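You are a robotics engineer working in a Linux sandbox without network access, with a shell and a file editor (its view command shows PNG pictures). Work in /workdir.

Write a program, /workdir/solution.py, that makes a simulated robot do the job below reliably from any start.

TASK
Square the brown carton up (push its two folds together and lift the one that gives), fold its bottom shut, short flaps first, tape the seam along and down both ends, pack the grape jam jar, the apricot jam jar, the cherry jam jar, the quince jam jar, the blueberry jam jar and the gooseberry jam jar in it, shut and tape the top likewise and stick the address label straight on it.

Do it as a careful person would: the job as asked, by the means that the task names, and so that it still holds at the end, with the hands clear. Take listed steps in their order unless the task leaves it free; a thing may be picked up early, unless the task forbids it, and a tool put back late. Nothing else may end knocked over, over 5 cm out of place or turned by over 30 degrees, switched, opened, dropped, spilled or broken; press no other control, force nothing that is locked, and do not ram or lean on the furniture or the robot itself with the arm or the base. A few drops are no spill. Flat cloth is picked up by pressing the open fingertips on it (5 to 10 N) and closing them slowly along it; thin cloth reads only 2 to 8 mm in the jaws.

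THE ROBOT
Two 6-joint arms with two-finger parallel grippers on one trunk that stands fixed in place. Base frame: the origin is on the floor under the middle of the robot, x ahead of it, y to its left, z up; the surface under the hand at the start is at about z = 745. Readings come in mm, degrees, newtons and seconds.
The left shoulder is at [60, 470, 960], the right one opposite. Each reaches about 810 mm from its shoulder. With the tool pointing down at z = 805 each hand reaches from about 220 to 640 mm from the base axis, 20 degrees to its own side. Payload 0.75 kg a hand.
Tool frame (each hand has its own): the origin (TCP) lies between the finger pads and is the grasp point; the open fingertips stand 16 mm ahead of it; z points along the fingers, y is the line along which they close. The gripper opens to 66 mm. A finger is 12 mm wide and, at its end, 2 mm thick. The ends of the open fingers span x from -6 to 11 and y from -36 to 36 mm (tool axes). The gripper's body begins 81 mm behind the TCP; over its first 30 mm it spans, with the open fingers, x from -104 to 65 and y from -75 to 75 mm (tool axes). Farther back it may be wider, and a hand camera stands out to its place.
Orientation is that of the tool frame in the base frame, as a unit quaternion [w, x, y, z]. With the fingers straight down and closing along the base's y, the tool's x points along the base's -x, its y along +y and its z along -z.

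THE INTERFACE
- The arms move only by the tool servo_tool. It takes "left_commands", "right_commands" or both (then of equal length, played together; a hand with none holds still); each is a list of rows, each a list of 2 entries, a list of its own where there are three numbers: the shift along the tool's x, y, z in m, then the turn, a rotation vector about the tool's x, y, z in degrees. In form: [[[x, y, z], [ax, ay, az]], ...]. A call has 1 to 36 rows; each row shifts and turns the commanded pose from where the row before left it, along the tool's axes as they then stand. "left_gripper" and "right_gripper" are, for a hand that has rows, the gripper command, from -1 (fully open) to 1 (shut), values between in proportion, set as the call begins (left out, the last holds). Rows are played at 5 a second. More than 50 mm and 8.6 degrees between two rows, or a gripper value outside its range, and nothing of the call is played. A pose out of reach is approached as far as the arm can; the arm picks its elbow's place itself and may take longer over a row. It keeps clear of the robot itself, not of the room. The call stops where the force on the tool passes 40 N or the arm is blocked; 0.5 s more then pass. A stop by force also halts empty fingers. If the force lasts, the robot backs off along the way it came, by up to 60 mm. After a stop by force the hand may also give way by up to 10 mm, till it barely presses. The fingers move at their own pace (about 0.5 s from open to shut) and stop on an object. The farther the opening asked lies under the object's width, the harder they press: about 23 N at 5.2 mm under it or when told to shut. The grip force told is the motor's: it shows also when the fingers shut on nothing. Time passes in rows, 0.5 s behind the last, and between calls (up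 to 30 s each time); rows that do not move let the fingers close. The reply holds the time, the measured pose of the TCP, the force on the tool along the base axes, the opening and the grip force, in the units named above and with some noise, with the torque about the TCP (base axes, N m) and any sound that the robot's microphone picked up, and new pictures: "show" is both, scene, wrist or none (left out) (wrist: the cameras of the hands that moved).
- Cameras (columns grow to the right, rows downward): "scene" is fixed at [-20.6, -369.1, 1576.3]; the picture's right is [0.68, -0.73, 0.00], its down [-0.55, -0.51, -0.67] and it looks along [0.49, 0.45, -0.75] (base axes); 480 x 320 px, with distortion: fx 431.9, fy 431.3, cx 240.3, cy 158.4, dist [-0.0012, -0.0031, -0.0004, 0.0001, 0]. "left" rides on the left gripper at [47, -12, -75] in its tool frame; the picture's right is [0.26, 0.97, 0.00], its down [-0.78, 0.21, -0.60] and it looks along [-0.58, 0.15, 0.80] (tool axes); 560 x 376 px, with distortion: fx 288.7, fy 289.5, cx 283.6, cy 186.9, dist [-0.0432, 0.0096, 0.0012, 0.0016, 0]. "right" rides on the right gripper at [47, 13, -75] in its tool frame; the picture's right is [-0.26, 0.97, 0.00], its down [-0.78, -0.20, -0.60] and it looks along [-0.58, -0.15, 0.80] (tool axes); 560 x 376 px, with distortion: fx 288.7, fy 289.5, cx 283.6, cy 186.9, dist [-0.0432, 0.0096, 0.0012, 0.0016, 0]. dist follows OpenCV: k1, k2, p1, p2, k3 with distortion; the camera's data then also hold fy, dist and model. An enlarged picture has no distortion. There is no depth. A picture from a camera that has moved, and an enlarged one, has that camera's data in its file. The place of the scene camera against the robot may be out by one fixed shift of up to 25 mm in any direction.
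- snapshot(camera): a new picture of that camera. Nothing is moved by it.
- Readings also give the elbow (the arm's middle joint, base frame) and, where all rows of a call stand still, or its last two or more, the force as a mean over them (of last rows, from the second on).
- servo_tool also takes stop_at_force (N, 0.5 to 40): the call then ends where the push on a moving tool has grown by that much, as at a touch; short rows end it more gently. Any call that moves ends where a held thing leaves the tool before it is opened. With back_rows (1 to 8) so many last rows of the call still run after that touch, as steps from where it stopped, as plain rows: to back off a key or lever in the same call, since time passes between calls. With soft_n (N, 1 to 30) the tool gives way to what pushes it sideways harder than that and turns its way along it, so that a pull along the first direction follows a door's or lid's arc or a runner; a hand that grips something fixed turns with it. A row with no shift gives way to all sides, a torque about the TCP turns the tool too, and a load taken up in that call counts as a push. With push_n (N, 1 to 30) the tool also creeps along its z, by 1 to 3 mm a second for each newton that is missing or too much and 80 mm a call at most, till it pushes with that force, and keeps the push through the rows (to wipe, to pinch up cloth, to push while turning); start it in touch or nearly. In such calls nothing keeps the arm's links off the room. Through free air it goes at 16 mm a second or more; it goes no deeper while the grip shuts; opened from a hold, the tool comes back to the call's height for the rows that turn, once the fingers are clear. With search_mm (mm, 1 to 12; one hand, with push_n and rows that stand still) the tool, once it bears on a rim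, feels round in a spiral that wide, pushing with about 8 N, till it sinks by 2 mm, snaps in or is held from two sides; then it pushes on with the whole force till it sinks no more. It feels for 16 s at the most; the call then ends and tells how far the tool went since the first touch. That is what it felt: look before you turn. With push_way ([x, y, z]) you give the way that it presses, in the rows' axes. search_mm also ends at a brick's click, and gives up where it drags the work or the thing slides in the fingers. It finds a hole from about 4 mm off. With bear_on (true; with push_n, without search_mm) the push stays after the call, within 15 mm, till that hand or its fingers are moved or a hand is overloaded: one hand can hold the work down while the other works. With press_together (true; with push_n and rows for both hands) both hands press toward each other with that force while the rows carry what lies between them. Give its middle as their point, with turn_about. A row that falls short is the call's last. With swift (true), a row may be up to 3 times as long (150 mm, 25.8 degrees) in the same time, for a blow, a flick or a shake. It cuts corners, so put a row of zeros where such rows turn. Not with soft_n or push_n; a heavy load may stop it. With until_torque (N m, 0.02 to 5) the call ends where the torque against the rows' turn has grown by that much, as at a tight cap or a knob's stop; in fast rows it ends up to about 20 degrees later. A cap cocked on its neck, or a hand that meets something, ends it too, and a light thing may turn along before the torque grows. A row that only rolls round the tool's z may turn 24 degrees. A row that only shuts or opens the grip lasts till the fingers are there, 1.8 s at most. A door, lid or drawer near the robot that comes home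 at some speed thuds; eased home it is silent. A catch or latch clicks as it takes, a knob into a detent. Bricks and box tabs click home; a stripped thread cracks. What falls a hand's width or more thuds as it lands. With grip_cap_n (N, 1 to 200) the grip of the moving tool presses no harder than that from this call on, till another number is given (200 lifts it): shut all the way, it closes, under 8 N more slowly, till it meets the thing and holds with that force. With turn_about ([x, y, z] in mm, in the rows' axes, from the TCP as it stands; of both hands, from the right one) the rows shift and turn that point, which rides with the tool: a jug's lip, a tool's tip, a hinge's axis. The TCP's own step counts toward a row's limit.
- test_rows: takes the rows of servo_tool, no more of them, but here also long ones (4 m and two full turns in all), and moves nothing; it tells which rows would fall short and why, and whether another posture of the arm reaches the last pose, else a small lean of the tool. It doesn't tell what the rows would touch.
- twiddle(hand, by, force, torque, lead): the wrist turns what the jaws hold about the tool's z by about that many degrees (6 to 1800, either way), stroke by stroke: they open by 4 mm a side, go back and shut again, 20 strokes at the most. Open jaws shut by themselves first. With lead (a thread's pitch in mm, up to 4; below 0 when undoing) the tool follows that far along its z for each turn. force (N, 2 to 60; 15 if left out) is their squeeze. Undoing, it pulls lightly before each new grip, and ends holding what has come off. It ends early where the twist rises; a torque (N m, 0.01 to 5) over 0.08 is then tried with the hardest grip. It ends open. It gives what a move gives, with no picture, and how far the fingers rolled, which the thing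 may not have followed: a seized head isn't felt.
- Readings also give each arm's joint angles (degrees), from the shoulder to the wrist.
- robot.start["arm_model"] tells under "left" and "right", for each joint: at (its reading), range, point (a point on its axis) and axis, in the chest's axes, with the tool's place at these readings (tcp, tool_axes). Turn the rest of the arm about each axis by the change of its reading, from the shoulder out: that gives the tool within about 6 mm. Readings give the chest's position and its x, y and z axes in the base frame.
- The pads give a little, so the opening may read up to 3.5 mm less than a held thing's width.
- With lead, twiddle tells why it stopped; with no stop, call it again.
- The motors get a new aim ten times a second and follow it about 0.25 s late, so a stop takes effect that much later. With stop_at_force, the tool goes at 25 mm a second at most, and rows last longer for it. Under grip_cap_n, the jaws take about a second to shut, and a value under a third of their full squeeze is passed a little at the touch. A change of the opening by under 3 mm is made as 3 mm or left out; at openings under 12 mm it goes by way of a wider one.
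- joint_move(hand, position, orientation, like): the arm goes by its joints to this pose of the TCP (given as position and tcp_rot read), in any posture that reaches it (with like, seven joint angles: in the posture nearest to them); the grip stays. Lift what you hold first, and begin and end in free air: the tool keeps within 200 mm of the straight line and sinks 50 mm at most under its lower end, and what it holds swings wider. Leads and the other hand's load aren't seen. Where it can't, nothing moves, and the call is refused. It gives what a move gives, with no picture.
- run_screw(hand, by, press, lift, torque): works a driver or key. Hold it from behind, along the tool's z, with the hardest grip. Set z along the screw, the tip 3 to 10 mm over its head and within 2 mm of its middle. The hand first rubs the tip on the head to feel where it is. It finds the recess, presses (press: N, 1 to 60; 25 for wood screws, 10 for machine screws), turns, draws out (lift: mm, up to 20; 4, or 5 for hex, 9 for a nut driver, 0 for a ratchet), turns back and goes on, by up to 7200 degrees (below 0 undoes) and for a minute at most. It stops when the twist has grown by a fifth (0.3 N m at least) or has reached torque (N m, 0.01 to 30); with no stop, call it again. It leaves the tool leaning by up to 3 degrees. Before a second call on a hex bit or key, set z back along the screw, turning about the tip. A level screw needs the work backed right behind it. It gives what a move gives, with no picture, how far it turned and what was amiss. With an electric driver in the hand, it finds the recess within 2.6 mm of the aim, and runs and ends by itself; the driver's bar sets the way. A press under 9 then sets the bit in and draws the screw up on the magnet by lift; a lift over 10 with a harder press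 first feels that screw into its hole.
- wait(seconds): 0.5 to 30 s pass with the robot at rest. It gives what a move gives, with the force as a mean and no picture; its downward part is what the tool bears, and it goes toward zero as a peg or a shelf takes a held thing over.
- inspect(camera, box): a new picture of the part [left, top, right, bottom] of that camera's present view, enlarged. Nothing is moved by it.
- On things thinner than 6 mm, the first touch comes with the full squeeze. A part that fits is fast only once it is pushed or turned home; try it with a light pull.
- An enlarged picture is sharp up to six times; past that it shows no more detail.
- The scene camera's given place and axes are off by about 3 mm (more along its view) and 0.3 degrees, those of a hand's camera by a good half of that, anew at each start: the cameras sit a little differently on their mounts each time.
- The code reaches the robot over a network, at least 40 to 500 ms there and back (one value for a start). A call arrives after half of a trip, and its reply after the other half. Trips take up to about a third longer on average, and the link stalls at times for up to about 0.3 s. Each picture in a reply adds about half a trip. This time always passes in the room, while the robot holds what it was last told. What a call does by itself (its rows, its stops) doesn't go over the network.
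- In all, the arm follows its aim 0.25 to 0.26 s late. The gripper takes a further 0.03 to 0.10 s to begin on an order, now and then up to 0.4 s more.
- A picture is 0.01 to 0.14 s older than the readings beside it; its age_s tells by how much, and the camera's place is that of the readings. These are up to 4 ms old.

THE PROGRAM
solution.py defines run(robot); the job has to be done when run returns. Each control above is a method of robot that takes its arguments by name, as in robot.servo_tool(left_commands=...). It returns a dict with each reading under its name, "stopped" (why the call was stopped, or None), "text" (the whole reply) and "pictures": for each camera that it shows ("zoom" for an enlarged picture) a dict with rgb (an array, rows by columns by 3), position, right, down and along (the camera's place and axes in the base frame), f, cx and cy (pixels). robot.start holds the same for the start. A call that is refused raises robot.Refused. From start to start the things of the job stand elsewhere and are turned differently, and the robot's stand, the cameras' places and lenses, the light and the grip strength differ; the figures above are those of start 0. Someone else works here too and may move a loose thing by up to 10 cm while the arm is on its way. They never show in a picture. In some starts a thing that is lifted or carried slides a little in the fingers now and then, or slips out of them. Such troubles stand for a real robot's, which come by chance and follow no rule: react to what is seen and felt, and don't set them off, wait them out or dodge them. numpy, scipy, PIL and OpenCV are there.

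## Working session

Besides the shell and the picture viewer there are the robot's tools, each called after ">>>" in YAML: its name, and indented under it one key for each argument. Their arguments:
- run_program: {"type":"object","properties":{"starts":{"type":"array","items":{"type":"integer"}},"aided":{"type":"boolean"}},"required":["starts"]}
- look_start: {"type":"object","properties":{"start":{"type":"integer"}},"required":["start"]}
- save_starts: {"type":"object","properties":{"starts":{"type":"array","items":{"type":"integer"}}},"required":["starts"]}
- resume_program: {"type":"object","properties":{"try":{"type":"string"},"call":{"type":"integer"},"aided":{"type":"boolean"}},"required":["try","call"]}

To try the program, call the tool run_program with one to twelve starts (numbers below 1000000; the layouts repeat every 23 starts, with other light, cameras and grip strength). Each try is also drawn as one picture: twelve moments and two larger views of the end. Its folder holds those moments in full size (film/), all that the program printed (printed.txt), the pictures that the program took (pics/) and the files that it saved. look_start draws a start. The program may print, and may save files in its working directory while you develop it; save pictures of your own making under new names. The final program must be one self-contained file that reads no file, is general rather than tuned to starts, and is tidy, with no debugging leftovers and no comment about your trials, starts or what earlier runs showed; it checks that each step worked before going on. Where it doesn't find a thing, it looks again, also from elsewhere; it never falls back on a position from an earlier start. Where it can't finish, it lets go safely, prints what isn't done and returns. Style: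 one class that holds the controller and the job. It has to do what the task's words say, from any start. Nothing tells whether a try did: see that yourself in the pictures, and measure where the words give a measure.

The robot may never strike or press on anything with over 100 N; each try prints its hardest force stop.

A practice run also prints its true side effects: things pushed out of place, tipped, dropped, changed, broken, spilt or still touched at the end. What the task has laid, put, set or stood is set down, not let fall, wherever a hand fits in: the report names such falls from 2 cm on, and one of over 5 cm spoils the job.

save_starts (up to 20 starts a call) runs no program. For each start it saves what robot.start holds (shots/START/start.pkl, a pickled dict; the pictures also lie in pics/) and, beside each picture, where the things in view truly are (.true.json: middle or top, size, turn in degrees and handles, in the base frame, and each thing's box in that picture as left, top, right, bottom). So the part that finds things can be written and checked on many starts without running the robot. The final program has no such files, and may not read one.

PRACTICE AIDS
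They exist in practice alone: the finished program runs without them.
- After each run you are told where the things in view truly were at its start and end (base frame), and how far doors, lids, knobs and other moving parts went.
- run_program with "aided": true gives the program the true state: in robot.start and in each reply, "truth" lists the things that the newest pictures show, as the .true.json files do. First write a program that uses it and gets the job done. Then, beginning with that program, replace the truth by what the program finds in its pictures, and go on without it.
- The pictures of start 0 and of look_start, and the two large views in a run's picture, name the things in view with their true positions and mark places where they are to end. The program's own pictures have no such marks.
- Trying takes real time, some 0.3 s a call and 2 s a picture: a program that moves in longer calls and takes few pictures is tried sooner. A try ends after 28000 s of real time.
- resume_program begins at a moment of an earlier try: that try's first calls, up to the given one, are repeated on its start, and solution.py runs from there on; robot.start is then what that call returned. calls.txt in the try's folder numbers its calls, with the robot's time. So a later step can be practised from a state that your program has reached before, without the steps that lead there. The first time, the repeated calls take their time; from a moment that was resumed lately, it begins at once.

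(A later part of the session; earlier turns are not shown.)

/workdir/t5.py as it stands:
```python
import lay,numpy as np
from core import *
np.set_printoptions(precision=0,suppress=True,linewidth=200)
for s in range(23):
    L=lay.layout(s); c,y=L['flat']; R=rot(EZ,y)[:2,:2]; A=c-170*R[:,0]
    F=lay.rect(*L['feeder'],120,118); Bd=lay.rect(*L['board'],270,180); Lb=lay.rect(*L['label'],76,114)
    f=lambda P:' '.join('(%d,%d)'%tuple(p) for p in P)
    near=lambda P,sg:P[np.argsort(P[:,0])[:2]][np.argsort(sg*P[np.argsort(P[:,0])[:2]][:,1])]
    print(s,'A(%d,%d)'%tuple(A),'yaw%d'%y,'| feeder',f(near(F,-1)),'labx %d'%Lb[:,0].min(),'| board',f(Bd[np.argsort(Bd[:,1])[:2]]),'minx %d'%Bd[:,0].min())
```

```bash
cd /workdir && cat dev.py sk.py gun.py mk.sh dry.py show.sh
```

```text
import pickle, traceback, copy, time, os, glob
np.set_printoptions(precision=1,suppress=True,linewidth=250)
class Dev(Packer):
    SKIP=('robot','last','f','LOG','ST','n','picked')
    def __init__(s,robot):
        s.f=open('log.txt','w'); s.LOG=[]; s.ST={}; s.n=0; s.T={}
        super().__init__(robot); s.scene=robot.start['pictures'].get('scene'); s.absorb(robot.start)
        if 'RESUME' in globals():
            n,S=pickle.load(open('/workdir/runs/'+RESUME[0]+'/st.pkl','rb'))[RESUME[1]]; s.__dict__.update(S); s.n=n
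    def absorb(s,r):
        for t in r.get('truth') or []: s.T[t['name'].replace('brown carton ','')]=t
    def mark(s,name):
        s.ST[name]=(s.n,copy.deepcopy({k:v for k,v in s.__dict__.items() if k not in s.SKIP and not callable(v)})); pickle.dump(s.ST,open('st.pkl','wb')); s.note('MARK',name,'call',s.n)
    def note(s,*a): print(*a,file=s.f,flush=True)
    def call(s,tool,**a):
        r=super().call(tool,**a); s.n+=1; s.absorb(r)
        s.LOG.append((s.n,tool,{k:v for k,v in a.items() if 'commands' not in k},r,dict(s.q),dict(s.offset),dict(s.mount))); return r
    def rep(s,tag,hands,r,want):
        o=f"{s.n} {tag} t{s.last['t']:.0f}"
        for h in hands:
            p,R=s.measured(h); o+=f" |{h[0]} {p.round()} e{(p-want[h][0]).round(1)} r{np.linalg.norm(rotvec(R@want[h][1].T)):.0f} F{np.array(r[h+'_ft_force']).round()} w{r[h+'_gripper_width']:.0f}"
        if r.get('stopped'): o+=' STOP '+r['stopped'][:130]
        for k in r:
            if k not in('text','truth','pictures','stopped','t','arm_model') and not k.startswith(('left_','right_','chest','left joints','right joints','stopped in')): o+=f' [{k}: {r[k]}]'
        o=o.replace('. ',' ').replace('.]',']').replace('-0 ','0 ').replace('-0]','0]')
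        while '  ' in o: o=o.replace('  ',' ')
        s.note(o.replace('[ ','['))
    def play(s,paths,*a,**k):
        for h,v in paths.items():
            if s.track(h,v,s.q[h]) is None:
                q=s.q[h]
                for i,(p,R) in enumerate(v):
                    q2=ik(h,p,R,q)
                    if q2 is None or margin(q2-s.offset[h])<1.5: s.note('UNREACH',h,i,len(v),p,q,q2); break
                    q=q2
        r=super().play(paths,*a,**k); s.rep('play',paths,r,{h:v[-1] if v else s.aim(h) for h,v in paths.items()}); return r
    def swing(s,h,q):
        r=super().swing(h,q); s.rep('swing',[h],r,{h:fk(h,q)}); 
        if abs(s.read_joints(h)+s.offset[h]-q).max()>5: s.note('   POSTURE',q,s.read_joints(h))
        return r
    def obstacles(s): return s.fixed+s.extra
    def world(s,start):
        import sys; sys.path.insert(0,'/workdir'); import lay; L=lay.layout(start)
        f=lambda k,lo,hi: block(lo,hi,vec(*L[k][0],745),rot(EZ,L[k][1]))
        s.fixed=[PLATFORM,block((0,-900,700),(900,900,745)),f('feeder',(-60,-84,0),(60,59,76)),f('board',(-135,-90,0),(135,90,10)),f('board',(-117,-72,0),(117,72,68)),block((0,-300,0),(20,300,400),vec(640,0,745),rot(EY,20))]; s.extra=[]
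    def carton(s):
        """middle, axes from the truth of the front wall and a flap"""
        r=s.call('snapshot',camera='scene'); s.state(r=r); T={t['name'].replace('brown carton ',''):t for t in r['truth']}
        W={k:vec(*T[n]['centre']) for k,n in(('f','brown carton'),('k','back wall'),('l','left wall'),('r','right wall')) if n in T}
        Z=-vec(*[T[n] for n in('back wall','left wall','right wall') if n in T][0]['axis'])
        if 'f' in W and 'k' in W: M=(W['f']+W['k'])/2; X=np.cross(W['f']-W['k'],Z)
        else: M=(W['l']+W['r'])/2; X=W['r']-W['l']
        return M,frame(Z,x=X)
    def state(s,cam='scene',r=None):
        if r is None: r=s.call('snapshot',camera=cam)
        o=''
        for t in sorted(r.get('truth') or [],key=lambda t:t['name']):
            n=t['name'].replace('brown carton ','')
            if 'now' in t and (abs(t['now'])<0.6 or n=='back wall' and 'left wall' in str(r['truth'])): continue
            if 'now' in t: o+=f" {''.join(w[0] for w in n.split()) if n[0]!='b' else 'k'+''.join(w[0] for w in n.split()[1:])}={t['now']:g}"
            elif n in('brown carton','red tape gun','inside') or 'tape' in n: o+=f" {n[-6:]}:{[int(x) for x in t.get('centre',t.get('top'))]} y{t.get('yaw')} t{t.get('tilt')}"
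        s.note('   STATE',o); return r
    def zoom(s,P,half,cam='scene',c=None):
        c=c or s.scene
        X=np.array([c['right'],c['down'],c['along']])@(np.array(P,float)-c['position']); u=c['cx']+c['f']*X[0]/X[2]; v=c['cy']+c['f']*X[1]/X[2]; w=c['f']*half/X[2]
        h_,w_=c['rgb'].shape[:2]
        r=s.call('inspect',camera=cam,box=[int(max(0,u-1.5*w)),int(max(0,v-w)),int(min(w_,u+1.5*w)),int(min(h_,v+w))]); s.state(r=r); return r
    def cached_cal(s,start):
        for h,v in zip(HANDS,pickle.load(open('/workdir/cal.pkl','rb'))[start]):
            s.offset[h],s.mount[h]=v[:6],v[6:]; s.resync(h)
def run(robot):
    b=Dev(robot)
    try: job(b)
    except Exception: b.note(traceback.format_exc()); print('EXC')
    pickle.dump(b.LOG,open('log.pkl','wb'))
def heading(az,el,x=None,y=None): return frame(rot(EZ,az)@rot(EY,el)@EX,x=x,y=y)
def wzoom(b,hand,P,half):
    """enlarged wrist picture round base point P"""
    p,R=b.measured(hand); sg=-SIDE[hand]
    C=p+R@(vec(47,-12*sg,-75)+b.mount[hand][:3]); A=R@np.array([[.26*sg,.97,0],[-.78,.2*sg,-.6],[-.58,.15*sg,.8]]).T
    X=(vec(*P)-C)@A; u=283.6+289*X[0]/X[2]; v=187+289*X[1]/X[2]; w=289*half/X[2]
    return b.call('inspect',camera=hand,box=[int(max(0,u-1.5*w)),int(max(0,v-w)),int(min(560,u+1.5*w)),int(min(376,v+w))])
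def tip(d,P,t,x):
    t=np.radians(t); z=d*np.sin(t)-EZ*np.cos(t); R=frame(z,x=x); return P-16*z,R
def both(b,l,r,step=30,**k): return b.play({'left':b.line(b.aim('left'),l,step),'right':b.line(b.aim('right'),r,step)},**k)
def cam_at(hand,P,dist,az,el):
    """tool pose with the camera dist from P, looking along azimuth az, el degrees down; P lies 18 deg above the picture's middle"""
    d=rot(EZ,az)@rot(EY,el)@EX
    R=down(az,-(90-el)+20); return vec(*P)-dist*d-R@vec(47,-12*(1 if hand=='left' else -1),-75),R
WALLS=('front','right','back','left')
def cmodel(A,R,th):
    """per wall: middle, way, inner normal. R columns: u (A to D), w (to the top), n"""
    u,w,n=R.T; s=u*cos(th)+n*sin(th); P=[A,A+200*u,A+200*u+140*s,A+140*s,A]; out={}
    for k,name in enumerate(WALLS):
        d=unit(P[k+1]-P[k]); m=np.cross(d,w); out[name]=((P[k]+P[k+1])/2-1.75*m,d,m,P[k],P[k+1])
    return out
def cfit(b,cams=('scene',),say=True,r=None):
    T={}
    for cam in ([None] if r else [])+list(cams if not r else ()):
        for t in (r if cam is None else b.call('snapshot',camera=cam)).get('truth') or []: T[t['name'].replace('brown carton ','')]=t
    fl={n:t for n,t in T.items() if n.endswith('flap')}
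    def res(x):
        R=rot(x[3:6],1); M=cmodel(x[:3],R,x[6]); o=[]
        for n,t in T.items():
            if n=='brown carton': o+=list(M['front'][0]-t['centre'])
            elif n.endswith('wall'): o+=list(M[n.split()[0]][0]-t['centre'])+list(30*(-R[:,1]-t['axis']))+[2*((180-x[6] if n[0]=='b' else x[6])-t['now'])]
            elif n in fl:
                c,d,m,_,_=M[n.split()[0]]; sg=1 if 'top' in n else -1; h=48.5 if n[0] in 'fb' else 44.5; pv=c+sg*h*R[:,1]
                o+=list(pv-t['pivot'])+list(0.5*(pv+35.5*(sg*R[:,1]*cos(t['now'])+m*sin(t['now']))-t['centre']))+list(30*(sg*d-t['axis']))
        return np.array(o)
    if len(res(np.zeros(7)))<12: b.note('   FIT few',list(T)); return getattr(b,'fit',None)
    s=min((least_squares(res,np.r_[300,0,750,v,th]) for v in ([0,0,0],[-90,0,0],[90,0,0],[0,0,100]) for th in(10,80)),key=lambda s:s.cost)
    R=rot(s.x[3:6],1); b.fit=s.x[:3],R,s.x[6]; b.flaps={**getattr(b,'flaps',{}),**{n:t['now'] for n,t in fl.items()}}
    if say: b.note('   FIT A',s.x[:3].round(1),'u',(np.degrees([np.arctan2(R[1,0],R[0,0]),np.arcsin(R[2,0])])).round(1),'w',R[:,1].round(2).tolist(),f'th {s.x[6]:.1f} rms {np.sqrt(np.mean(s.fun**2)):.1f}',' '.join(f"{n[0] if n[0]!='b' else 'k'}{n.split()[1][0]}={t['now']:.0f}" for n,t in sorted(fl.items()) if abs(t['now'])>0.9),[(n,t.get('centre')) for n,t in T.items() if 'tape' in n and 'gun' not in n] or '')
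    return b.fit
def squeeze_pose(M,out,half,up,alpha,cam,over=0):
    R=frame(-(out*cos(alpha)+up*sin(alpha)),x=cam*up)
    return M+out*(half-over)-16*R[:,2]-(3+6*np.sign(R[:,0]@-out))*R[:,0],R
def carry(b,M0,A0,M1,A1,axis,spot,bottom=70,top=70,over=11):
    """axis: index of the squeezed local axis; spot: local contact offset"""
    half=(LONG,SHORT)[axis]; corners=skin(carton_boxes(np.zeros(3),np.eye(3),bottom,top)[0],999)
    v=rotvec(A1@A0.T); n=max(4,int(np.linalg.norm(v)/5),int(np.linalg.norm(M1-M0)/15)); path=[(M0,A0)]
    for t in np.linspace(0,1,n+1):
        A=rot(v,t)@A0; M=M0+(M1-M0)*t; M[2]=745+12-(corners@A.T)[:,2].min(); path.append((M,A))
    path.append((M1+4*EZ,A1)); path.append((M1-2*EZ,A1))
    b.note('carton room',min(gaps(M+skin(carton_boxes(np.zeros(3),np.eye(3),bottom,top)[0],30)@A.T,b.fixed[:1]+b.fixed[2:]).min() for M,A in path))
    plan={}
    for hand in HANDS:
        o=np.eye(3)[axis]*np.sign((A0+A1)[1,axis])*-SIDE[hand]; best=(-999,)
        for alpha,rho,cam in itertools.product((15,25,35,45,55,65),range(-75,76,15),(1,-1)):
            up=rot(o,rho)@A0.T@EZ
            if (A1@up)[2]<0.2: continue
            f=lambda M,A,ov,up=up,alpha=alpha,cam=cam,o=o:squeeze_pose(M+A@spot,A@o,half,A@up,alpha,cam,ov)
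            P=[f(M0,A0,-30)]+[f(M,A,0) for M,A in path[::2]]+[f(M1,A1,0),f(M1,A1,-30)]
            val,Q=ease(hand,P,b.fixed)
            if val>0: val=min(val,*[clearance(hand,q,carton_boxes(M,A,bottom,top),66,60)+15 for q,(M,A) in((Q[1],path[0]),)])
            if val>best[0]: best=(val,Q,f,alpha,rho,cam)
        plan[hand]=best; b.note(hand,best[0],best[3:],best[1][0],best[1][-1])
    b.extra=carton_boxes(M0,A0,bottom,top)
    for hand in HANDS: b.travel(hand,plan[hand][1][0])
    f={h:plan[h][2] for h in HANDS}
    go=lambda L,step,turn=6,**k:b.play({h:b.line(b.aim(h),[f[h](*a) for a in L],step,turn) for h in HANDS},**k)
    go([(M0,A0,-8)],12,grips={h:66 for h in HANDS}); b.state(r=go([(M0,A0,over)],3,show='scene'))
    k=len(path)//2
    b.state(r=go([(M,A,over) for M,A in path[1:k]],20,show='scene'))
    b.state(r=go([(M,A,over) for M,A in path[k:]],20,show='scene'))
    go([(M1,A1,-5)],3); b.state(r=go([(M1,A1,-35)],10,show='scene'))
    b.extra=carton_boxes(M1,A1,bottom,top)
def hook_pose(P,ex,side,elev,tilt,turn,cam,width=66):
    """lowest inner tip corner of the far finger at P; the hand comes from the given side of the fold"""
    ey=np.cross(EZ,ex)*side
    m=unit(-ex*cos(turn)-ey*sin(turn))*cos(tilt)+EZ*sin(tilt)
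    flat=unit(np.cross(EZ,m)); flat*=np.sign(flat@ey); up=np.cross(m,flat); up*=np.sign(up[2])
    back=flat*cos(elev)+up*sin(elev)
    y=m*cos(5)-back*sin(5); z=-(back*cos(5)+m*sin(5))
    R=frame(z,y=cam*y)
    return P-16*z+y*width/2+(6*np.sign(R[2,0])-3)*R[:,0],R
def stop_pose(P,yaw,lean):
    R=down(yaw,-lean); return P-16*R[:,2]+3*R[:,0]+12*sin(max(lean,0))*EZ,R
def corners(side,width=66): return np.array([[3+x,side*width/2,16] for x in(-6,6)])
def claw(P,inward,side,elev,tilt,turn,cam,width=66):
    """inner pad of one finger faces `inward`; its leading tip corner is at P; the hand leans to `side` (a vector along the fold)"""
    m=(inward*cos(turn)+side*sin(turn))*cos(tilt)+EZ*sin(tilt)
    flat=unit(np.cross(EZ,m)); flat*=np.sign(flat@side); up=np.cross(m,flat); up*=np.sign(up[2])
    back=flat*cos(elev)+up*sin(elev)
    y=m*cos(5)-back*sin(5); R=frame(-(back*cos(5)+m*sin(5)),y=cam*y)
    C=corners(-cam,width)@R.T
    return P-C[np.argmax(C@inward)],R
def flat(b):
    b.state(); t=b.T['inside']; yaw=t['yaw']; Rc=rot(EZ,yaw); c=vec(*t['top'])+Rc@vec(70,42,0); c[2]=745
    b.extra=[block((-170,-119,0),(170,119,13),c,Rc)]; return c,yaw,Rc[:,0],Rc[:,1]
def prod(P,toward,lean,cam):
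    """narrow side of the fingertips faces `toward`, leaning back; the leading tip corner is at P. cam=1: the hand camera leads"""
    R=frame(toward*sin(lean)-EZ*cos(lean),x=cam*toward)
    return P-R@(TIP+6*cam*EX),R
def thin(P,toward,lean,x):
    R=frame(toward*sin(lean)-EZ*cos(lean),x=x); return P-R@TIP-1.6*R[:,1]*np.sign(R[:,1]@toward),R
def choose(b,hand,options,make,boxes=None,width=66,start=60,other=False):
    boxes=b.fixed if boxes is None else boxes; best=(-1e9,None)
    for k,o in enumerate(options):
        val,Q=ease(hand,make(*o),boxes,width,start)
        if other and val>-20: val=min([val]+[arms_apart({**b.q,hand:q})-6 for q in Q])
        val=min(val,12)-0.01*k
        if val>best[0]: best=val,o
        if val>=12-0.01*k: break
    b.note('choose',hand,round(best[0],1),best[1]); return best[1]
def pin_pose(P,toward,az,cam,lean=45):
    t=rot(EZ,az)@toward
    return thin(P-6*abs(sin(az))*toward,t,lean,cam*np.cross(t,EZ))
def tube_boxes(A,R,th,lo=-118.5,hi=118.5):
    return [block((-np.linalg.norm(q-p)/2,-2,lo),(np.linalg.norm(q-p)/2,2,hi),c,np.c_[d,np.cross(R[:,1],d),R[:,1]]) for c,d,m,p,q in cmodel(A,R,th).values()]
def tube_points(th):
    return np.concatenate([skin(x,40) for x in tube_boxes(np.zeros(3),np.eye(3),th)])
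def standing(M,yaw,th,up):
    """A and axes of the tube standing at M with u at the yaw; up=+1: top up"""
    u=rot(EZ,yaw)@EX; w=up*EZ; n=np.cross(u,w); A=vec(*M[:2],0)-100*u-70*(u*cos(th)+n*sin(th)); A[2]=745+118.5
    return A,np.c_[u,w,n]
def arch(p0,R0,p1,R1,points,high=90,n=16):
    """poses from one to the other that keep the carried points (tool frame) high over the table in between"""
    v=rotvec(R1@R0.T); out=[]
    for t in np.linspace(0,1,n+1):
        R=rot(v,t)@R0; p=p0+(p1-p0)*t; p[2]=745+high-(points@R.T)[:,2].min(); out.append((p,R))
    return out+[(p1,R1)]
def diagonal(th): return np.hypot(200+140*cos(th),140*sin(th)),np.degrees(np.arctan2(140*sin(th),200+140*cos(th)))
def cradle(M,az,th,sg,pitch,width,over=0,cam=1,height=138):
    """sg=+1: corner B, which lies toward az from M; tube bottom-up"""
    L,a=diagonal(th); out=sg*(rot(EZ,az-a+th/2)@EX); P=vec(*M[:2],745+height)+sg*(L/2-over)*(rot(EZ,az)@EX)
    P=P+out*(3.5/sin(th/2)-width/2/np.tan(np.radians(th/2)))
    R=frame(-out*cos(pitch)-EZ*sin(pitch),x=-cam*EZ)
    return P-R@(TIP+6*np.sign(R[:,0]@-out)*EX),R
def middle(fit):
    A,R,th=fit; u,w,n=R.T; return A+100*u+70*(u*cos(th)+n*sin(th)),np.degrees(np.arctan2(u[1],u[0]))
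def place(b,hand,M1,yaw1):
    A,R,th=cfit(b); M,yaw=middle(b.fit); b.extra=tube_boxes(A,R,th); up=np.sign(R[2,1])
    W=cmodel(A,R,th); k=max(('front','back'),key=lambda k:-SIDE[hand]*W[k][0][1]); c,d,m,_,_=W[k]
    T=rot(EZ,yaw1-yaw); M1=vec(*M1[:2],M[2])
    def path(cam):
        R0=frame(-EZ,x=cam*d); p0=c+70*EZ-3*R0[:,0]; p1=M1+T@(p0-M)
        return [(p0+90*EZ,R0),(p0,R0),(p0+12*EZ,R0),(p1+12*EZ,T@R0),(p1,T@R0),(p1+90*EZ,T@R0)]
    P=path(*choose(b,hand,[(1,),(-1,)],path))
    b.go(hand,*P); b.move(hand,P[1],grip=50,step=20); b.grip(hand,0); b.move(hand,*P[2:4],step=15); b.move(hand,P[4],step=4); b.grip(hand,30); b.move(hand,P[5])
    cfit(b); b.extra=tube_boxes(*b.fit)
def pusher(P,inward,lean,cam=1):
    """both fingertips side by side, narrow side toward `inward`, leaning back; leading tip corner at P"""
    return prod(P,inward,lean,cam)
def fork(P,i,lean,side,cam,width):
    """outer finger's inner tip edge at P, pushing along i; body leans outward by lean and along i x z by side"""
    R=rot(i,side)@frame(i*sin(lean)-EZ*cos(lean),x=cam*np.cross(i,EZ)); y=R[:,1]*np.sign(R[:,1]@i)
    return P-R@TIP+y*width/2+6*abs(sin(side))*EZ,R
def flap_point(M,i,long,a,r,along=0):
    return M-(70 if long else 100)*i+(48.5 if long else 44.5)*EZ+r*(EZ*cos(a)+i*sin(a))+3.5*(EZ*sin(a)-i*cos(a))+along*np.cross(i,EZ)
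ROLLER=vec(230,-35,0)
def gun_axes(s,psi):
    X=-np.cos(np.radians(psi))*EZ+np.sin(np.radians(psi))*s; Z=np.cross(EZ,s); return np.c_[X,np.cross(Z,X),Z]
def gstate(b,cam='scene'):
    b.T.pop('red tape gun',0); r=b.call('snapshot',camera=cam); g=b.T.get('red tape gun')
    if g:
        p,R=b.measured('right'); Rg=R@b.gR.T; o=p-Rg@b.gp
        b.note('   GUN handle err',(vec(*g['handles'][0])-o)@Rg,'centre',(vec(*g['centre'])-o)@Rg,g['yaw'],g['tilt'],[ (k,v) for k,v in g.items() if k not in('name','centre','size','yaw','tilt','foot_top_z','handles','box')],[t for t in r['truth'] if 'tape' in t['name'] and 'gun' not in t['name']])
#!/bin/sh
cd /workdir; (sed '/^def run(robot)/,$d' core.py; cat dev.py "$@") > solution.py; python3 -m py_compile solution.py
"""kinematic dry run of solution.py from its RESUME point"""
import pickle,os,sys,copy,numpy as np
sys.path.insert(0,'/workdir'); os.makedirs('/tmp/dry',exist_ok=True); os.chdir('/tmp/dry')
import solution as S
from scipy.spatial.transform import Rotation
n,_=pickle.load(open(f'/workdir/runs/{S.RESUME[0]}/st.pkl','rb'))[S.RESUME[1]]
L=[e for e in pickle.load(open(f'/workdir/runs/{S.RESUME[0]}/log.pkl','rb')) if e[0]<=n]
class Fake:
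    class Refused(Exception): pass
    def __init__(s):
        s.start=dict([e[3] for e in L if 'left_position' in e[3]][-1]); s.r=dict(s.start)
        pics=[e[3] for e in L if e[3].get('truth')]; s.truth=pics[-1]['truth'] if pics else []
        sc=[e[3]['pictures']['scene'] for e in L if 'scene' in e[3].get('pictures',{})]; s.start['pictures']={'scene':sc[-1]} if sc else {}; s.b=None
    def reply(s,a={}):
        b=s.b
        for h in S.HANDS:
            q=b.q[h]-b.offset[h]
            if a.get('hand')==h and 'like' in a: q=np.delete(a['like'],2)
            p,R=S.fk(h,q); x,y,z,w=Rotation.from_matrix(R).as_quat()
            s.r.update({h+'_position':p,h+'_tcp_rot':[w,x,y,z],h+'_joint angles':np.insert(q,2,0)})
            if h+'_gripper' in a: s.r[h+'_gripper_width']=33*(1-a[h+'_gripper'])
        return dict(s.r,stopped=None,text='',truth=s.truth,pictures={})
    def __getattr__(s,k): return lambda **a:s.reply(a)
f=Fake(); b=S.Dev(f); f.b=b; b.dry=True
b.rep=lambda *a:None; S.cfit=lambda b,*a,**k:b.fit
try: S.job(b); print('dry ok')
except Exception:
    import traceback; print(''.join(traceback.format_exc().splitlines(True)[3:5]+traceback.format_exc().splitlines(True)[-1:]))
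print(''.join(l for l in open('log.txt') if 'STATE' not in l and 'GUN' not in l and 'MARK' not in l)[-1500:].replace('\n',' ; '))
#!/bin/sh
# show.sh [cols] [scale] [glob]
rm -f /workdir/v/a.png; D=$(ls -dt /workdir/runs/* | head -1); echo $D; date +%H:%M; cut -c1-250 $D/log.txt | sed 's/ w \[[^]]*\]//; s/ rms 0.[0-9]//' | grep -v "${X:-zzzz}" | tail -${N:-60}; python3 /workdir/mont.py /workdir/v/a.png ${1:-3} ${2:-1} $(ls $D/pics/${3:-*zoom}.png 2>/dev/null| grep -v /000_ | tail -${K:-12}) 2>/dev/null
```

```bash
cd /workdir && for f in e19 e20 e21 e22 e23 e24; do echo "#### $f"; cat $f.py; done; echo; cat e10.py e11.py e12.py; python3 t5.py
```

```text
#### e19
RESUME=('040_start4','a')
def job(b):
    b.world(4); dz,dr=-3.2*EZ,-3.7*EZ
    c,yaw,ex,ey=flat(b); A=c-170*ex; B=c+170*ex
    o=choose(b,'right',[(a,k) for a in (0,-10,10,-20,20,-30,30) for k in (1,-1)],lambda a,k:[pin_pose(A+90*ex-y*ey,ey,a,k) for y in (140,100)],width=0)
    g=lambda y,z:pin_pose(A+90*ex-y*ey+z*EZ+dr,ey,*o)
    f=lambda P,tilt=22:claw(P+dz-35*ey,-ex,ey,45,tilt,-12,1)
    def at(y,z,**k):
        b.move('right',g(y,z),step=2,**k); e=b.measured('right')[0]-b.aim('right')[0]; return z+e[2]
    b.go('right',g(145,30),g(100,0))
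    b.move('right',g(140,10)); dr=dr+at(140,-4)*EZ; b.note('table',dr)
    at(140,5.5); at(126,5.5); b.settle('right',1)
    at(114,5.5); at(111,3); b.note('LANDED',at(108,-1))
    b.move('right',g(108,2),pushes={'right':-10*EZ}); A1,R,_=cfit(b); ex1=R[:,0]; c=A1+170*ex1; c[2]=745; B=c+170*ex1
    b.move('left',f(B+10*ex+20*EZ),f(B+10*ex-1*EZ),step=4); b.mark('b')
    def arc(th,over=0,low=0): return c+(30+140*cos(th)-over+low*-cos(th))*ex1+((140-low)*sin(th))*EZ
    d=ex+0.28*ey
    cfit(b,r=b.move('left',f(arc(0,0)),step=3,show='scene',pushes={'left':-4*d}))
    cfit(b,r=b.move('left',f(arc(6)),f(arc(12)),step=4,show='scene'))
    if b.fit[2]<7: return
    cfit(b,r=b.move('right',g(100,2),step=3,show='scene',pushes={'right':-10*EZ+4*ey}))
    H=10; cfit(b,r=b.play({'right':[g(100,2)]*3,'left':[f(arc(12))]*3},pushes={'right':-25*EZ+H*d/2,'left':-H*d},show='scene'))
    for th in (18,25): cfit(b,r=b.move('left',f(arc(th,0,4)),step=4,show='scene'))
    if b.fit[2]<15: return
    b.mark('b2')
    for t0,t1 in ((30,45),(50,70),(75,85)): cfit(b,r=b.move('left',*[f(arc(th,-3,10)) for th in range(t0,t1+1,5)],step=12,show='scene'))
    b.mark('c')
    cfit(b,r=b.move('left',*[f(arc(th,-3,10)) for th in range(80,34,-5)],f(arc(35,-25,0)),step=15,pushes={'left':0*ex},show='scene'))
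    b.move('right',g(100,10),g(140,30),pushes={'right':0*ex}); cfit(b); b.mark('d')
#### e20
RESUME=('048_start4','d')
def job(b):
    A,R,th=cfit(b); u,w,n=R.T; b.extra=tube_boxes(A,R,th)
    b.go('left',(vec(380,330,1050),down(0)))
    M=vec(335,40,0); az=90; A1,R1=standing(M,az-diagonal(th)[1],th,-1); pts=tube_points(th)
    def path(d,a,pitch,cam):
        H=140*(EX*cos(th)+EZ*sin(th))+d*EX-48.5*EY+1.75*EZ
        Rt=frame(rot(EZ,a)@EY,y=cam*EZ); pt=H-26*EY
        tilt=rot(u,-pitch); R0=tilt@R@Rt; p0=A+R@H-28*w+3*n
        held=(pts-pt)@Rt
        return [(p0-75*w+10*n,R0),(p0,R0)]+arch(p0,R0,A1+R1@pt,R1@Rt,held)
    o=choose(b,'right',[(d,a,p,c) for p in (25,35) for d in (35,20) for a in (0,-15,15) for c in (1,-1)],path)
    P=path(*o); val,Q=ease('right',P,b.fixed,66,60); b.note(Q[0],Q[-1])
    b.move('right',b.aim('right'),grip=66)
    b.travel('right',Q[0]); b.move('right',P[1],step=15); b.note(b.grip('right',0)); cfit(b,r=b.call('snapshot',camera='scene'))
    cfit(b,r=b.move('right',P[2],step=20,show='scene'))
    cfit(b,r=b.move('right',*P[3:-1],show='scene'))
    cfit(b,r=b.move('right',(P[-1][0]+15*EZ,P[-1][1]),show='scene'))
    cfit(b,r=b.move('right',P[-1],step=5,show='scene'))
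    b.grip('right',30); cfit(b,r=b.shift('right',90*EZ,show='scene')); b.mark('a')
    A,R,th=b.fit; u,w,n=R.T; b.extra=tube_boxes(A,R,th); M=A+100*u+70*(u*cos(th)+n*sin(th)); az=np.degrees(np.arctan2(u[1],u[0]))+diagonal(th)[1]
    f=lambda h,t,over=0:cradle(M,az,t,-SIDE[h],30,26,over)
    for h in HANDS: b.note(ease(h,[f(h,th,-70)]+[f(h,t) for t in (th,90,120,150)],b.fixed)[0]); b.go(h,f(h,th,-70),f(h,th),f(h,150))
    go=lambda L,step,**k:cfit(b,r=b.play({h:b.line(b.aim(h),[f(h,*a) for a in L],step) for h in HANDS},show='scene',**k))
    go([(th,-5)],15,grips={h:26 for h in HANDS}); b.mark('b')
    for t0,t1 in ((50,90),(100,130),(135,148)): go([(t,4) for t in np.linspace(t0,t1,5)],10)
    go([(t,0) for t in np.linspace(140,90,6)]+[(90,-40)],10); b.mark('c')
#### e21
RESUME=('050_start4','c')
def job(b):
    b.go('right',(vec(300,-250,1050),down(0)))
    place(b,'left',(345,40),-30); b.mark('a')
    M,yaw=middle(b.fit); u=rot(EZ,yaw)@EX
    def g(h,a,r,side):
        i=u if h=='left' else -u
        P=M-100*i+44.5*EZ+r*(EZ*cos(a)+i*sin(a))+3.5*(EZ*sin(a)-i*cos(a))
        p,R=prod(P,i,np.interp(a,(0,90),(30,10)),1); T=rot(u,side*SIDE[h]); return P+T@(p-P),T@R
    o={h:choose(b,h,[(0,),(10,),(20,),(30,)],lambda s:[g(h,*a,s) for a in((-25,60),(0,55),(45,50),(90,45),(130,35))]) for h in HANDS}
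    f=lambda h,a,r:g(h,a,r,*o[h])
    for h in HANDS: b.go(h,f(h,-25,60),f(h,0,55),f(h,90,45))
    go=lambda L,step=10,**k:cfit(b,r=b.play({h:b.line(b.aim(h),[f(h,*a) for a in L],step) for h in HANDS},show='scene',**k))
    go([(0,55)],grips={h:30 for h in HANDS}); b.mark('b')
    go([(15,55),(30,55)]); go([(45,55),(60,55)]); go([(45,55),(30,55),(15,55),(0,55)])
    go([(15,55),(30,55),(45,55),(60,55),(75,50),(90,50)]); go([(105,45),(120,42)]); go([(135,38)]); go([(110,45),(90,50),(60,55),(30,55)])
#### e22
RESUME=('052_start4','a')
def job(b):
    W=44
    for long in (0,1):
        cfit(b); M,yaw=middle(b.fit); u=rot(EZ,yaw)@EX; i0=np.cross(u,EZ) if long else u; I={'left':i0,'right':-i0}
        g=lambda h,a,r,out,*o:fork(flap_point(M,I[h],long,a,r)-out*I[h],I[h],*o,W)
        o={h:choose(b,h,[(l,s,c) for l in (20,30) for s in (0,10,-10,20,-20) for c in (1,-1)],lambda *s:[g(h,*a,*s) for a in((0,95,18),(0,15,0),(45,50,0),(90,50,0),(90 if long else 125,50,0))]) for h in HANDS}
        f=lambda h,a,r,out=0:g(h,a,r,out,*o[h])
        for h in HANDS: b.go(h,f(h,0,95,18),f(h,90,50))
        def go(step=12,**L): cfit(b,r=b.play({h:b.line(b.aim(h),[f(h,*a) for a in v],step) for h,v in L.items()},{h:W for h in L},show='scene'))
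        go(left=[(0,95,18),(0,55,18),(0,55,4)],right=[(0,95,18),(0,55,18),(0,15,10),(0,15,0)])
        end=90 if long else 115
        go(left=[(a,55) for a in (0,15,30)]); go(left=[(a,53) for a in np.linspace(45,end,5)])
        go(left=[(a,53) for a in np.linspace(end,30,4)]+[(0,55,25),(0,-12,12),(0,-12,0)])
        go(right=[(0,55,4)]+[(a,55) for a in (0,15,30)]); go(right=[(a,53) for a in np.linspace(45,end+(0 if long else 15),5)])
        go(right=[(a,53) for a in np.linspace(end,30,4)]+[(0,95,25)],left=[(0,-12,15),(0,95,25)])
        b.extra=tube_boxes(*b.fit); b.mark('ab'[long])
#### e23
RESUME=('054_start4','a')
def job(b):
    cfit(b); M,yaw=middle(b.fit); M=M-3.5*EZ; u=rot(EZ,yaw)@EX; v=np.cross(EZ,u)
    def go(step=12,grips=None,**L): return cfit(b,r=b.play({h:b.line(b.aim(h),P,step) for h,P in L.items()},grips,show='scene'))
    l=lambda a,r,out=0:fork(flap_point(M,u,0,a,r)+20*v-out*u,u,35,0,1,0)
    r=lambda a,r,up=0:fork(flap_point(M,-u,0,a,r)-15*v+up*EZ,-u,0,-14,-1,66)
    b.note(l(90,40)[1][:,0]@v,r(90,66)[1][:,0]@v,r(90,66)[1][:,2]@v)
    b.go('right',r(40,70),r(92,66),r(92,67,60))
    go(left=[l(20,85),l(45,50),l(70,44),l(93,42)],grips={'left':0})
    go(right=[r(45,52),r(70,52),r(92,54)],grips={'right':66}); b.note(round(arms_apart(b.q)))
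    go(right=[r(92,67,0)],step=5); b.note(round(arms_apart(b.q))); wzoom(b,'right',M+48*EZ-15*v,70); b.mark('a')
    go(left=[l(70,44),l(45,50),l(10,95,10)])
    g=lambda a,r,out,lean,al,side,cam:fork(flap_point(M,-v,1,a,r)+out*v+al*u,-v,lean,side,cam,0)
    o=choose(b,'left',[(al,s,c) for al in (-20,-35,-50) for s in (0,15,-15,25,-25) for c in (1,-1)],lambda *o:[g(0,100,40,25,*o),g(30,55,0,30,*o),g(60,50,0,35,*o)],other=True)
    l=lambda a,r,out,lean:g(a,r,out,lean,*o)
    b.extra=tube_boxes(*b.fit); b.go('left',l(0,100,40,25),l(60,55,0,35)); b.note(round(arms_apart(b.q)))
    go(left=[l(0,62,20,25),l(0,62,0,25),l(15,58,0,25),l(30,55,0,30)],step=6); b.note(round(arms_apart(b.q)))
    go(left=[l(45,52,0,35),l(60,50,0,35)],step=6); b.note(round(arms_apart(b.q))); b.mark('b')
    if b.flaps['back bottom flap']<35 and not hasattr(b,'dry'): return
    go(right=[r(92,67,80)])
    go(left=[l(75,50,0,35),l(92,50,0,35)],step=6)
    g2=lambda a,r,out,lean,al,side,cam:fork(flap_point(M,v,1,a,r)-out*v+al*u,v,lean,side,cam,0)
    o2=choose(b,'right',[(al,s,c) for al in (0,20) for s in (0,15,-15,25,-25) for c in (1,-1)],lambda *o:[g2(0,100,40,25,*o),g2(30,55,0,30,*o),g2(90,50,0,35,*o)],other=True)
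    r=lambda a,r,out,lean:g2(a,r,out,lean,*o2)
    b.go('right',r(0,100,40,25),r(90,55,0,35))
    go(right=[r(0,62,20,25)],grips={'right':0}); go(right=[r(0,62,0,25),r(15,58,0,25),r(30,55,0,30)],step=6)
    go(right=[r(45,52,0,35),r(60,50,0,35),r(75,50,0,35),r(92,50,0,35)],step=6); b.note(round(arms_apart(b.q))); b.zoom(M+50*EZ,130); b.mark('c')
    go(right=[r(60,55,0,35),r(20,90,0,35)],left=[l(60,55,0,35),l(20,90,0,35)]); b.mark('d')
#### e24
RESUME=('058_start4','a')
def job(b):
    cfit(b); M,yaw=middle(b.fit); M=M-3.5*EZ; u=rot(EZ,yaw)@EX; v=np.cross(EZ,u); dry=hasattr(b,'dry')
    def go(step=12,grips=None,pushes=None,**L): return cfit(b,r=b.play({h:b.line(b.aim(h),P,step) for h,P in L.items()},grips,pushes,show='scene'))
    l=lambda a,r,out=0:fork(flap_point(M,u,0,a,r)+20*v-out*u,u,35,0,1,0)
    r=lambda a,r,up=0:fork(flap_point(M,-u,0,a,r)-15*v+up*EZ,-u,0,-14,-1,66)
    go(right=[r(92,69,-3)],pushes={'right':-6*EZ})
    go(left=[l(70,44),l(45,50),l(10,95,10)])
    def g(a,back,al,lean,cam):
        H=M+70*v+48.5*EZ; R=frame(u*sin(lean)-EZ*cos(lean),y=cam*v); p=1.75*v+al*u+32*EZ-R@TIP-back*R[:,2]; T=rot(u,a)
        return H+T@p,T@R
    o=choose(b,'left',[(al,l,c) for al in (-55,-70) for l in (35,45,55) for c in (1,-1)],lambda *o:[g(a,k,*o) for a,k in((0,70),(0,0),(25,0),(45,0),(45,60))],other=True)
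    l=lambda a,back=0:g(a,back,*o)
    b.extra=tube_boxes(*b.fit); b.go('left',l(0,70),l(45)); b.move('left',l(0),grip=40,step=15); b.note(b.grip('left',0))
    go(left=[l(a) for a in (5,10,15,20)],pushes={'left':-8*EZ}); go(left=[l(a) for a in range(25,46,5)]); b.mark('b')
    if b.flaps['back bottom flap']<25 and not dry: return
    go(right=[r(92,67,70)],pushes={'right':0*EZ}); b.grip('left',25,pushes={'left':0*EZ}); go(left=[l(35,70)]); b.mark('c')
    I={'left':-v,'right':v}
    g=lambda h,a,r,out,*o:fork(flap_point(M,I[h],1,a,r)-out*I[h],I[h],*o,0)
    o={h:choose(b,h,[(l,s,c) for l in (30,) for s in (0,10,-10,20,-20) for c in (1,-1)],lambda *s:[g(h,*a,*s) for a in((0,95,30),(0,0,0),(45,50,0),(90,50,0))]) for h in HANDS}
    f=lambda h,a,r,out=0:g(h,a,r,out,*o[h])
    for h in HANDS: b.go(h,f(h,0,95,30),f(h,90,50))
    go(left=[f('left',*a) for a in((0,20,25),(0,-10,15),(0,-10,0))],right=[f('right',0,60,20)],grips={h:0 for h in HANDS})
    go(right=[f('right',a,58) for a in (0,15,30)],step=8); go(right=[f('right',a,48) for a in (45,60,75,94)],step=8,pushes={'right':-15*EZ})
    go(left=[f('left',*a) for a in((0,0,15),(10,58,10),(30,55),(45,52),(60,48),(75,48),(94,48))],step=8,pushes={'left':-10*EZ}); b.note(round(arms_apart(b.q))); b.zoom(M+50*EZ,130); b.mark('d')
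    go(**{h:[f(h,60,55),f(h,20,90)] for h in HANDS},pushes={h:0*EZ for h in HANDS}); b.zoom(M+50*EZ,130); b.mark('e')

RESUME=('014_start19','a')
def job(b):
    b.world(19)
    b.move('right',(b.aim('right')[0]+vec(0,-40,130),None)); b.move('left',(b.aim('left')[0]+vec(0,40,130),None)); b.state()
    P=vec(350,0,745+12.5+16)
    b.go('left',(P+60*EZ,down(90)),(P,down(90)),(P,down(50)))
    b.move('left',(P+10*EZ,None),grip=66)
    for dz in (-1,-4,-8):
        b.state(r=b.move('left',(P+dz*EZ,down(90)),step=3,show='scene'))
        b.state(r=b.move('left',(P+dz*EZ+40*EX,None),step=8,show='scene'))
        b.state(r=b.move('left',(P+dz*EZ+40*EX,down(60)),step=8,turn=3,show='scene'))
        b.state(r=b.move('left',(P+dz*EZ,down(90)),step=8,turn=3,show='scene'))
def hook_pose(P,ex,side,elev,tilt,turn,cam,width=66):
    """lowest inner tip corner of the far finger at P; the hand comes from the given side of the fold"""
    ey=np.cross(EZ,ex)*side
    m=unit(-ex*cos(turn)-ey*sin(turn))*cos(tilt)+EZ*sin(tilt)
    flat=unit(np.cross(EZ,m)); flat*=np.sign(flat@ey); up=np.cross(m,flat); up*=np.sign(up[2])
    back=flat*cos(elev)+up*sin(elev)
    y=m*cos(5)-back*sin(5); z=-(back*cos(5)+m*sin(5))
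    R=frame(z,y=cam*y)
    return P-16*z+y*width/2+6*R[:,0]*np.sign(R[2,0]),R
def stop_pose(P,yaw,lean):
    R=down(yaw,-lean); return P-16*R[:,2]+6*R[:,0]+12*sin(max(lean,0))*EZ,R
def job(b):
    b.cached_cal(4); b.world(4)
    b.swing('left',ik('left',vec(300,400,1050),down(0,0)))
    t=b.T['inside']; yaw=t['yaw']; Rc=rot(EZ,yaw); ex,ey=Rc[:,0],Rc[:,1]; c=vec(*t['top'])+Rc@vec(70,42,0); c[2]=745
    A=c-170*ex; B=c+170*ex+6.5*EZ
    for P,az,el in ((A-75*ey,130,45),(A-75*ey,120,80),(c-30*ex-80*ey,90,75)):
        try:
            b.go('right',cam_at('right',P+5*EZ,190,az,el)); b.grip('right',66); wzoom(b,'right',P+5*EZ,45)
        except Exception as e: b.note(e)
    b.state(); b.note(b.T.get('label feeder'))
    res=[]
    for elev,tilt,turn,cam in itertools.product((35,45,55,65,75),(6,),(0,8,16),(1,-1)):
        f=lambda P:hook_pose(P,ex,1,elev,tilt,turn,cam)
        P=[f(B+18*ex+20*EZ),f(B+18*ex)]+[f(c+(40+140*cos(th)+min(th/1.5,60))*ex+(4+140*sin(th))*EZ) for th in range(2,136,19)]
        v,Q=ease('left',P,b.fixed[:1]+b.fixed[2:]); res.append((round(v),elev,tilt,turn,cam))
    b.note(sorted(res,reverse=True)[:12])
    b.go('right',stop_pose(A-64*ey+25*ex+100*EZ,yaw,0)); b.grip('right',0); b.mark('a')
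    for yw,lean in ((0,0),(0,-5),(90,0),(45,0)):
      o=''
      for x in (205,212,219,226,233):
        (p0,R0),(p,R)=b.command['right'],stop_pose(vec(x+6,-27,745),yw,lean)
        r=b.call('test_rows',right_commands=[[(R0.T@(p-p0)/1000).tolist(),rotvec(R0.T@R).tolist()]]); o+=f" | {p[0]:.0f}: "+r['text'][:110]
      b.note(yw,lean,o)
def job(b):
    b.cached_cal(13); b.world(13)
    t=b.T['inside']; yaw=t['yaw']; Rc=rot(EZ,yaw); ex,ey=Rc[:,0],Rc[:,1]; c=vec(*t['top'])+Rc@vec(70,42,0); c[2]=745
    A=c-170*ex+1.5*EZ; B=c+170*ex+7.5*EZ; b.note(A,B,yaw)
    b.swing('left',ik('left',vec(300,400,1050),down(0,0))); b.swing('right',ik('right',vec(300,-200,1050),down(0,0)))
    b.extra=[block((-170,-119,0),(170,119,13),c,Rc)]
    # slide by the long edges
    def edge(c,yaw,side,x,over,dz=0):
        R=rot(EZ,yaw); return squeeze_pose(c+R[:,0]*x+(3+dz)*EZ,side*R[:,1],117,EZ,78,1,over)
    c1=vec(405,20,745); y1=0
    for h,sd in(('left',1),('right',-1)): b.go(h,edge(c,yaw,sd,-60,-12,40),edge(c1,y1,sd,-60,0))
    two=lambda L,step,**k:both(b,[edge(c,y,1,-60,o,dz) for c,y,o,dz in L],[edge(c,y,-1,-60,o,dz) for c,y,o,dz in L],step,**k)
    two([(c,yaw,-12,15)],20,grips={'left':66,'right':66}); two([(c,yaw,-12,0)],5)
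    b.state(r=two([(c,yaw,6,0)],3,show='scene')); b.state(r=two([(c1,y1,6,0)],10,show='scene')); b.state(r=two([(c1,y1,-10,0),(c1,y1,-15,60)],8,show='scene'))
    b.state(); t=b.T['inside']; yaw=t['yaw']; Rc=rot(EZ,yaw); ex,ey=Rc[:,0],Rc[:,1]; c=vec(*t['top'])+Rc@vec(70,42,0); c[2]=745
    A=c-170*ex+1.5*EZ; B=c+170*ex+7.5*EZ; b.note(A,B,yaw); b.extra=[block((-170,-119,0),(170,119,13),c,Rc)]
    b.c,b.yaw=c,yaw; b.mark('a')
    f=lambda P:hook_pose(P+20*ey,ex,1,55,7,8,1); g=lambda P,lean=-9:stop_pose(P-20*ey,yaw,lean)
    b.go('right',g(A-6*ex+50*EZ)); b.go('left',f(B+12*ex+30*EZ),f(B)); 
    both(b,[f(B+12*ex+12*EZ)],[g(A-6*ex+20*EZ)],grips={'left':66,'right':0})
    both(b,[f(B+12*ex),f(B)],[g(A-6*ex),g(A-3*ex)],4); b.mark('b')
    b.state(r=both(b,[f(B-18*ex)],[g(A+14*ex)],2,show='both'))
    def arc(th,over=0,dz=0): return c+(30+140*cos(th)-over)*ex+(2.5+140*sin(th)+dz)*EZ
    for th,o in ((6,20),(10,22),(15,24),(20,24)):
        b.state(r=both(b,[f(arc(th,o))],[g(A+16*ex)],2,show='both'))
0 A(236,15) yaw10 | feeder (457,-223) (454,-343) labx 431 | board (353,165) (528,204) minx 294
1 A(207,-49) yaw11 | feeder (414,-148) (401,-268) labx 380 | board (426,265) (314,406) minx 314
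2 A(203,-59) yaw1 | feeder (362,-195) (385,-313) labx 342 | board (394,220) (645,318) minx 329
3 A(247,3) yaw-17 | feeder (465,-247) (438,-364) labx 419 | board (187,226) (457,233) minx 182
4 A(217,37) yaw0 | feeder (406,-117) (413,-237) labx 384 | board (368,239) (607,365) minx 284
5 A(197,-78) yaw-3 | feeder (414,-219) (351,-321) labx 342 | board (243,98) (499,184) minx 186
6 A(328,217) yaw-70 | feeder (434,-114) (431,-234) labx 408 | board (504,289) (272,427) minx 272
7 A(302,108) yaw-23 | feeder (524,-119) (458,-220) labx 450 | board (638,277) (372,325) minx 372
8 A(221,59) yaw-2 | feeder (379,-153) (397,-272) labx 358 | board (395,283) (574,303) minx 365
9 A(349,212) yaw-94 | feeder (415,-176) (433,-295) labx 394 | board (512,242) (615,390) minx 290
10 A(281,40) yaw-6 | feeder (435,-111) (408,-228) labx 389 | board (570,194) (301,219) minx 301
11 A(211,22) yaw13 | feeder (459,-134) (424,-249) labx 408 | board (407,195) (567,278) minx 283
12 A(246,-92) yaw10 | feeder (444,-206) (462,-325) labx 423 | board (503,190) (340,268) minx 340
13 A(283,-81) yaw-7 | feeder (509,-290) (494,-409) labx 473 | board (546,75) (319,221) minx 319
14 A(279,-169) yaw8 | feeder (424,-294) (413,-413) labx 391 | board (437,78) (311,206) minx 311
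15 A(249,-81) yaw-6 | feeder (377,-323) (410,-438) labx 360 | board (424,95) (264,177) minx 264
16 A(270,-29) yaw1 | feeder (397,-205) (442,-316) labx 383 | board (272,250) (529,333) minx 216
17 A(302,-51) yaw11 | feeder (541,-168) (528,-288) labx 507 | board (687,237) (417,250) minx 417
18 A(207,-11) yaw10 | feeder (426,-141) (393,-256) labx 376 | board (278,309) (542,369) minx 239
19 A(396,-153) yaw89 | feeder (451,-175) (451,-295) labx 427 | board (418,229) (660,348) minx 339
20 A(282,-45) yaw-10 | feeder (446,-245) (441,-365) labx 418 | board (581,205) (311,208) minx 311
21 A(294,-58) yaw3 | feeder (441,-202) (428,-322) labx 407 | board (335,96) (605,102) minx 331
22 A(278,-96) yaw1 | feeder (479,-272) (506,-389) labx 460 | board (485,115) (314,171) minx 314
```

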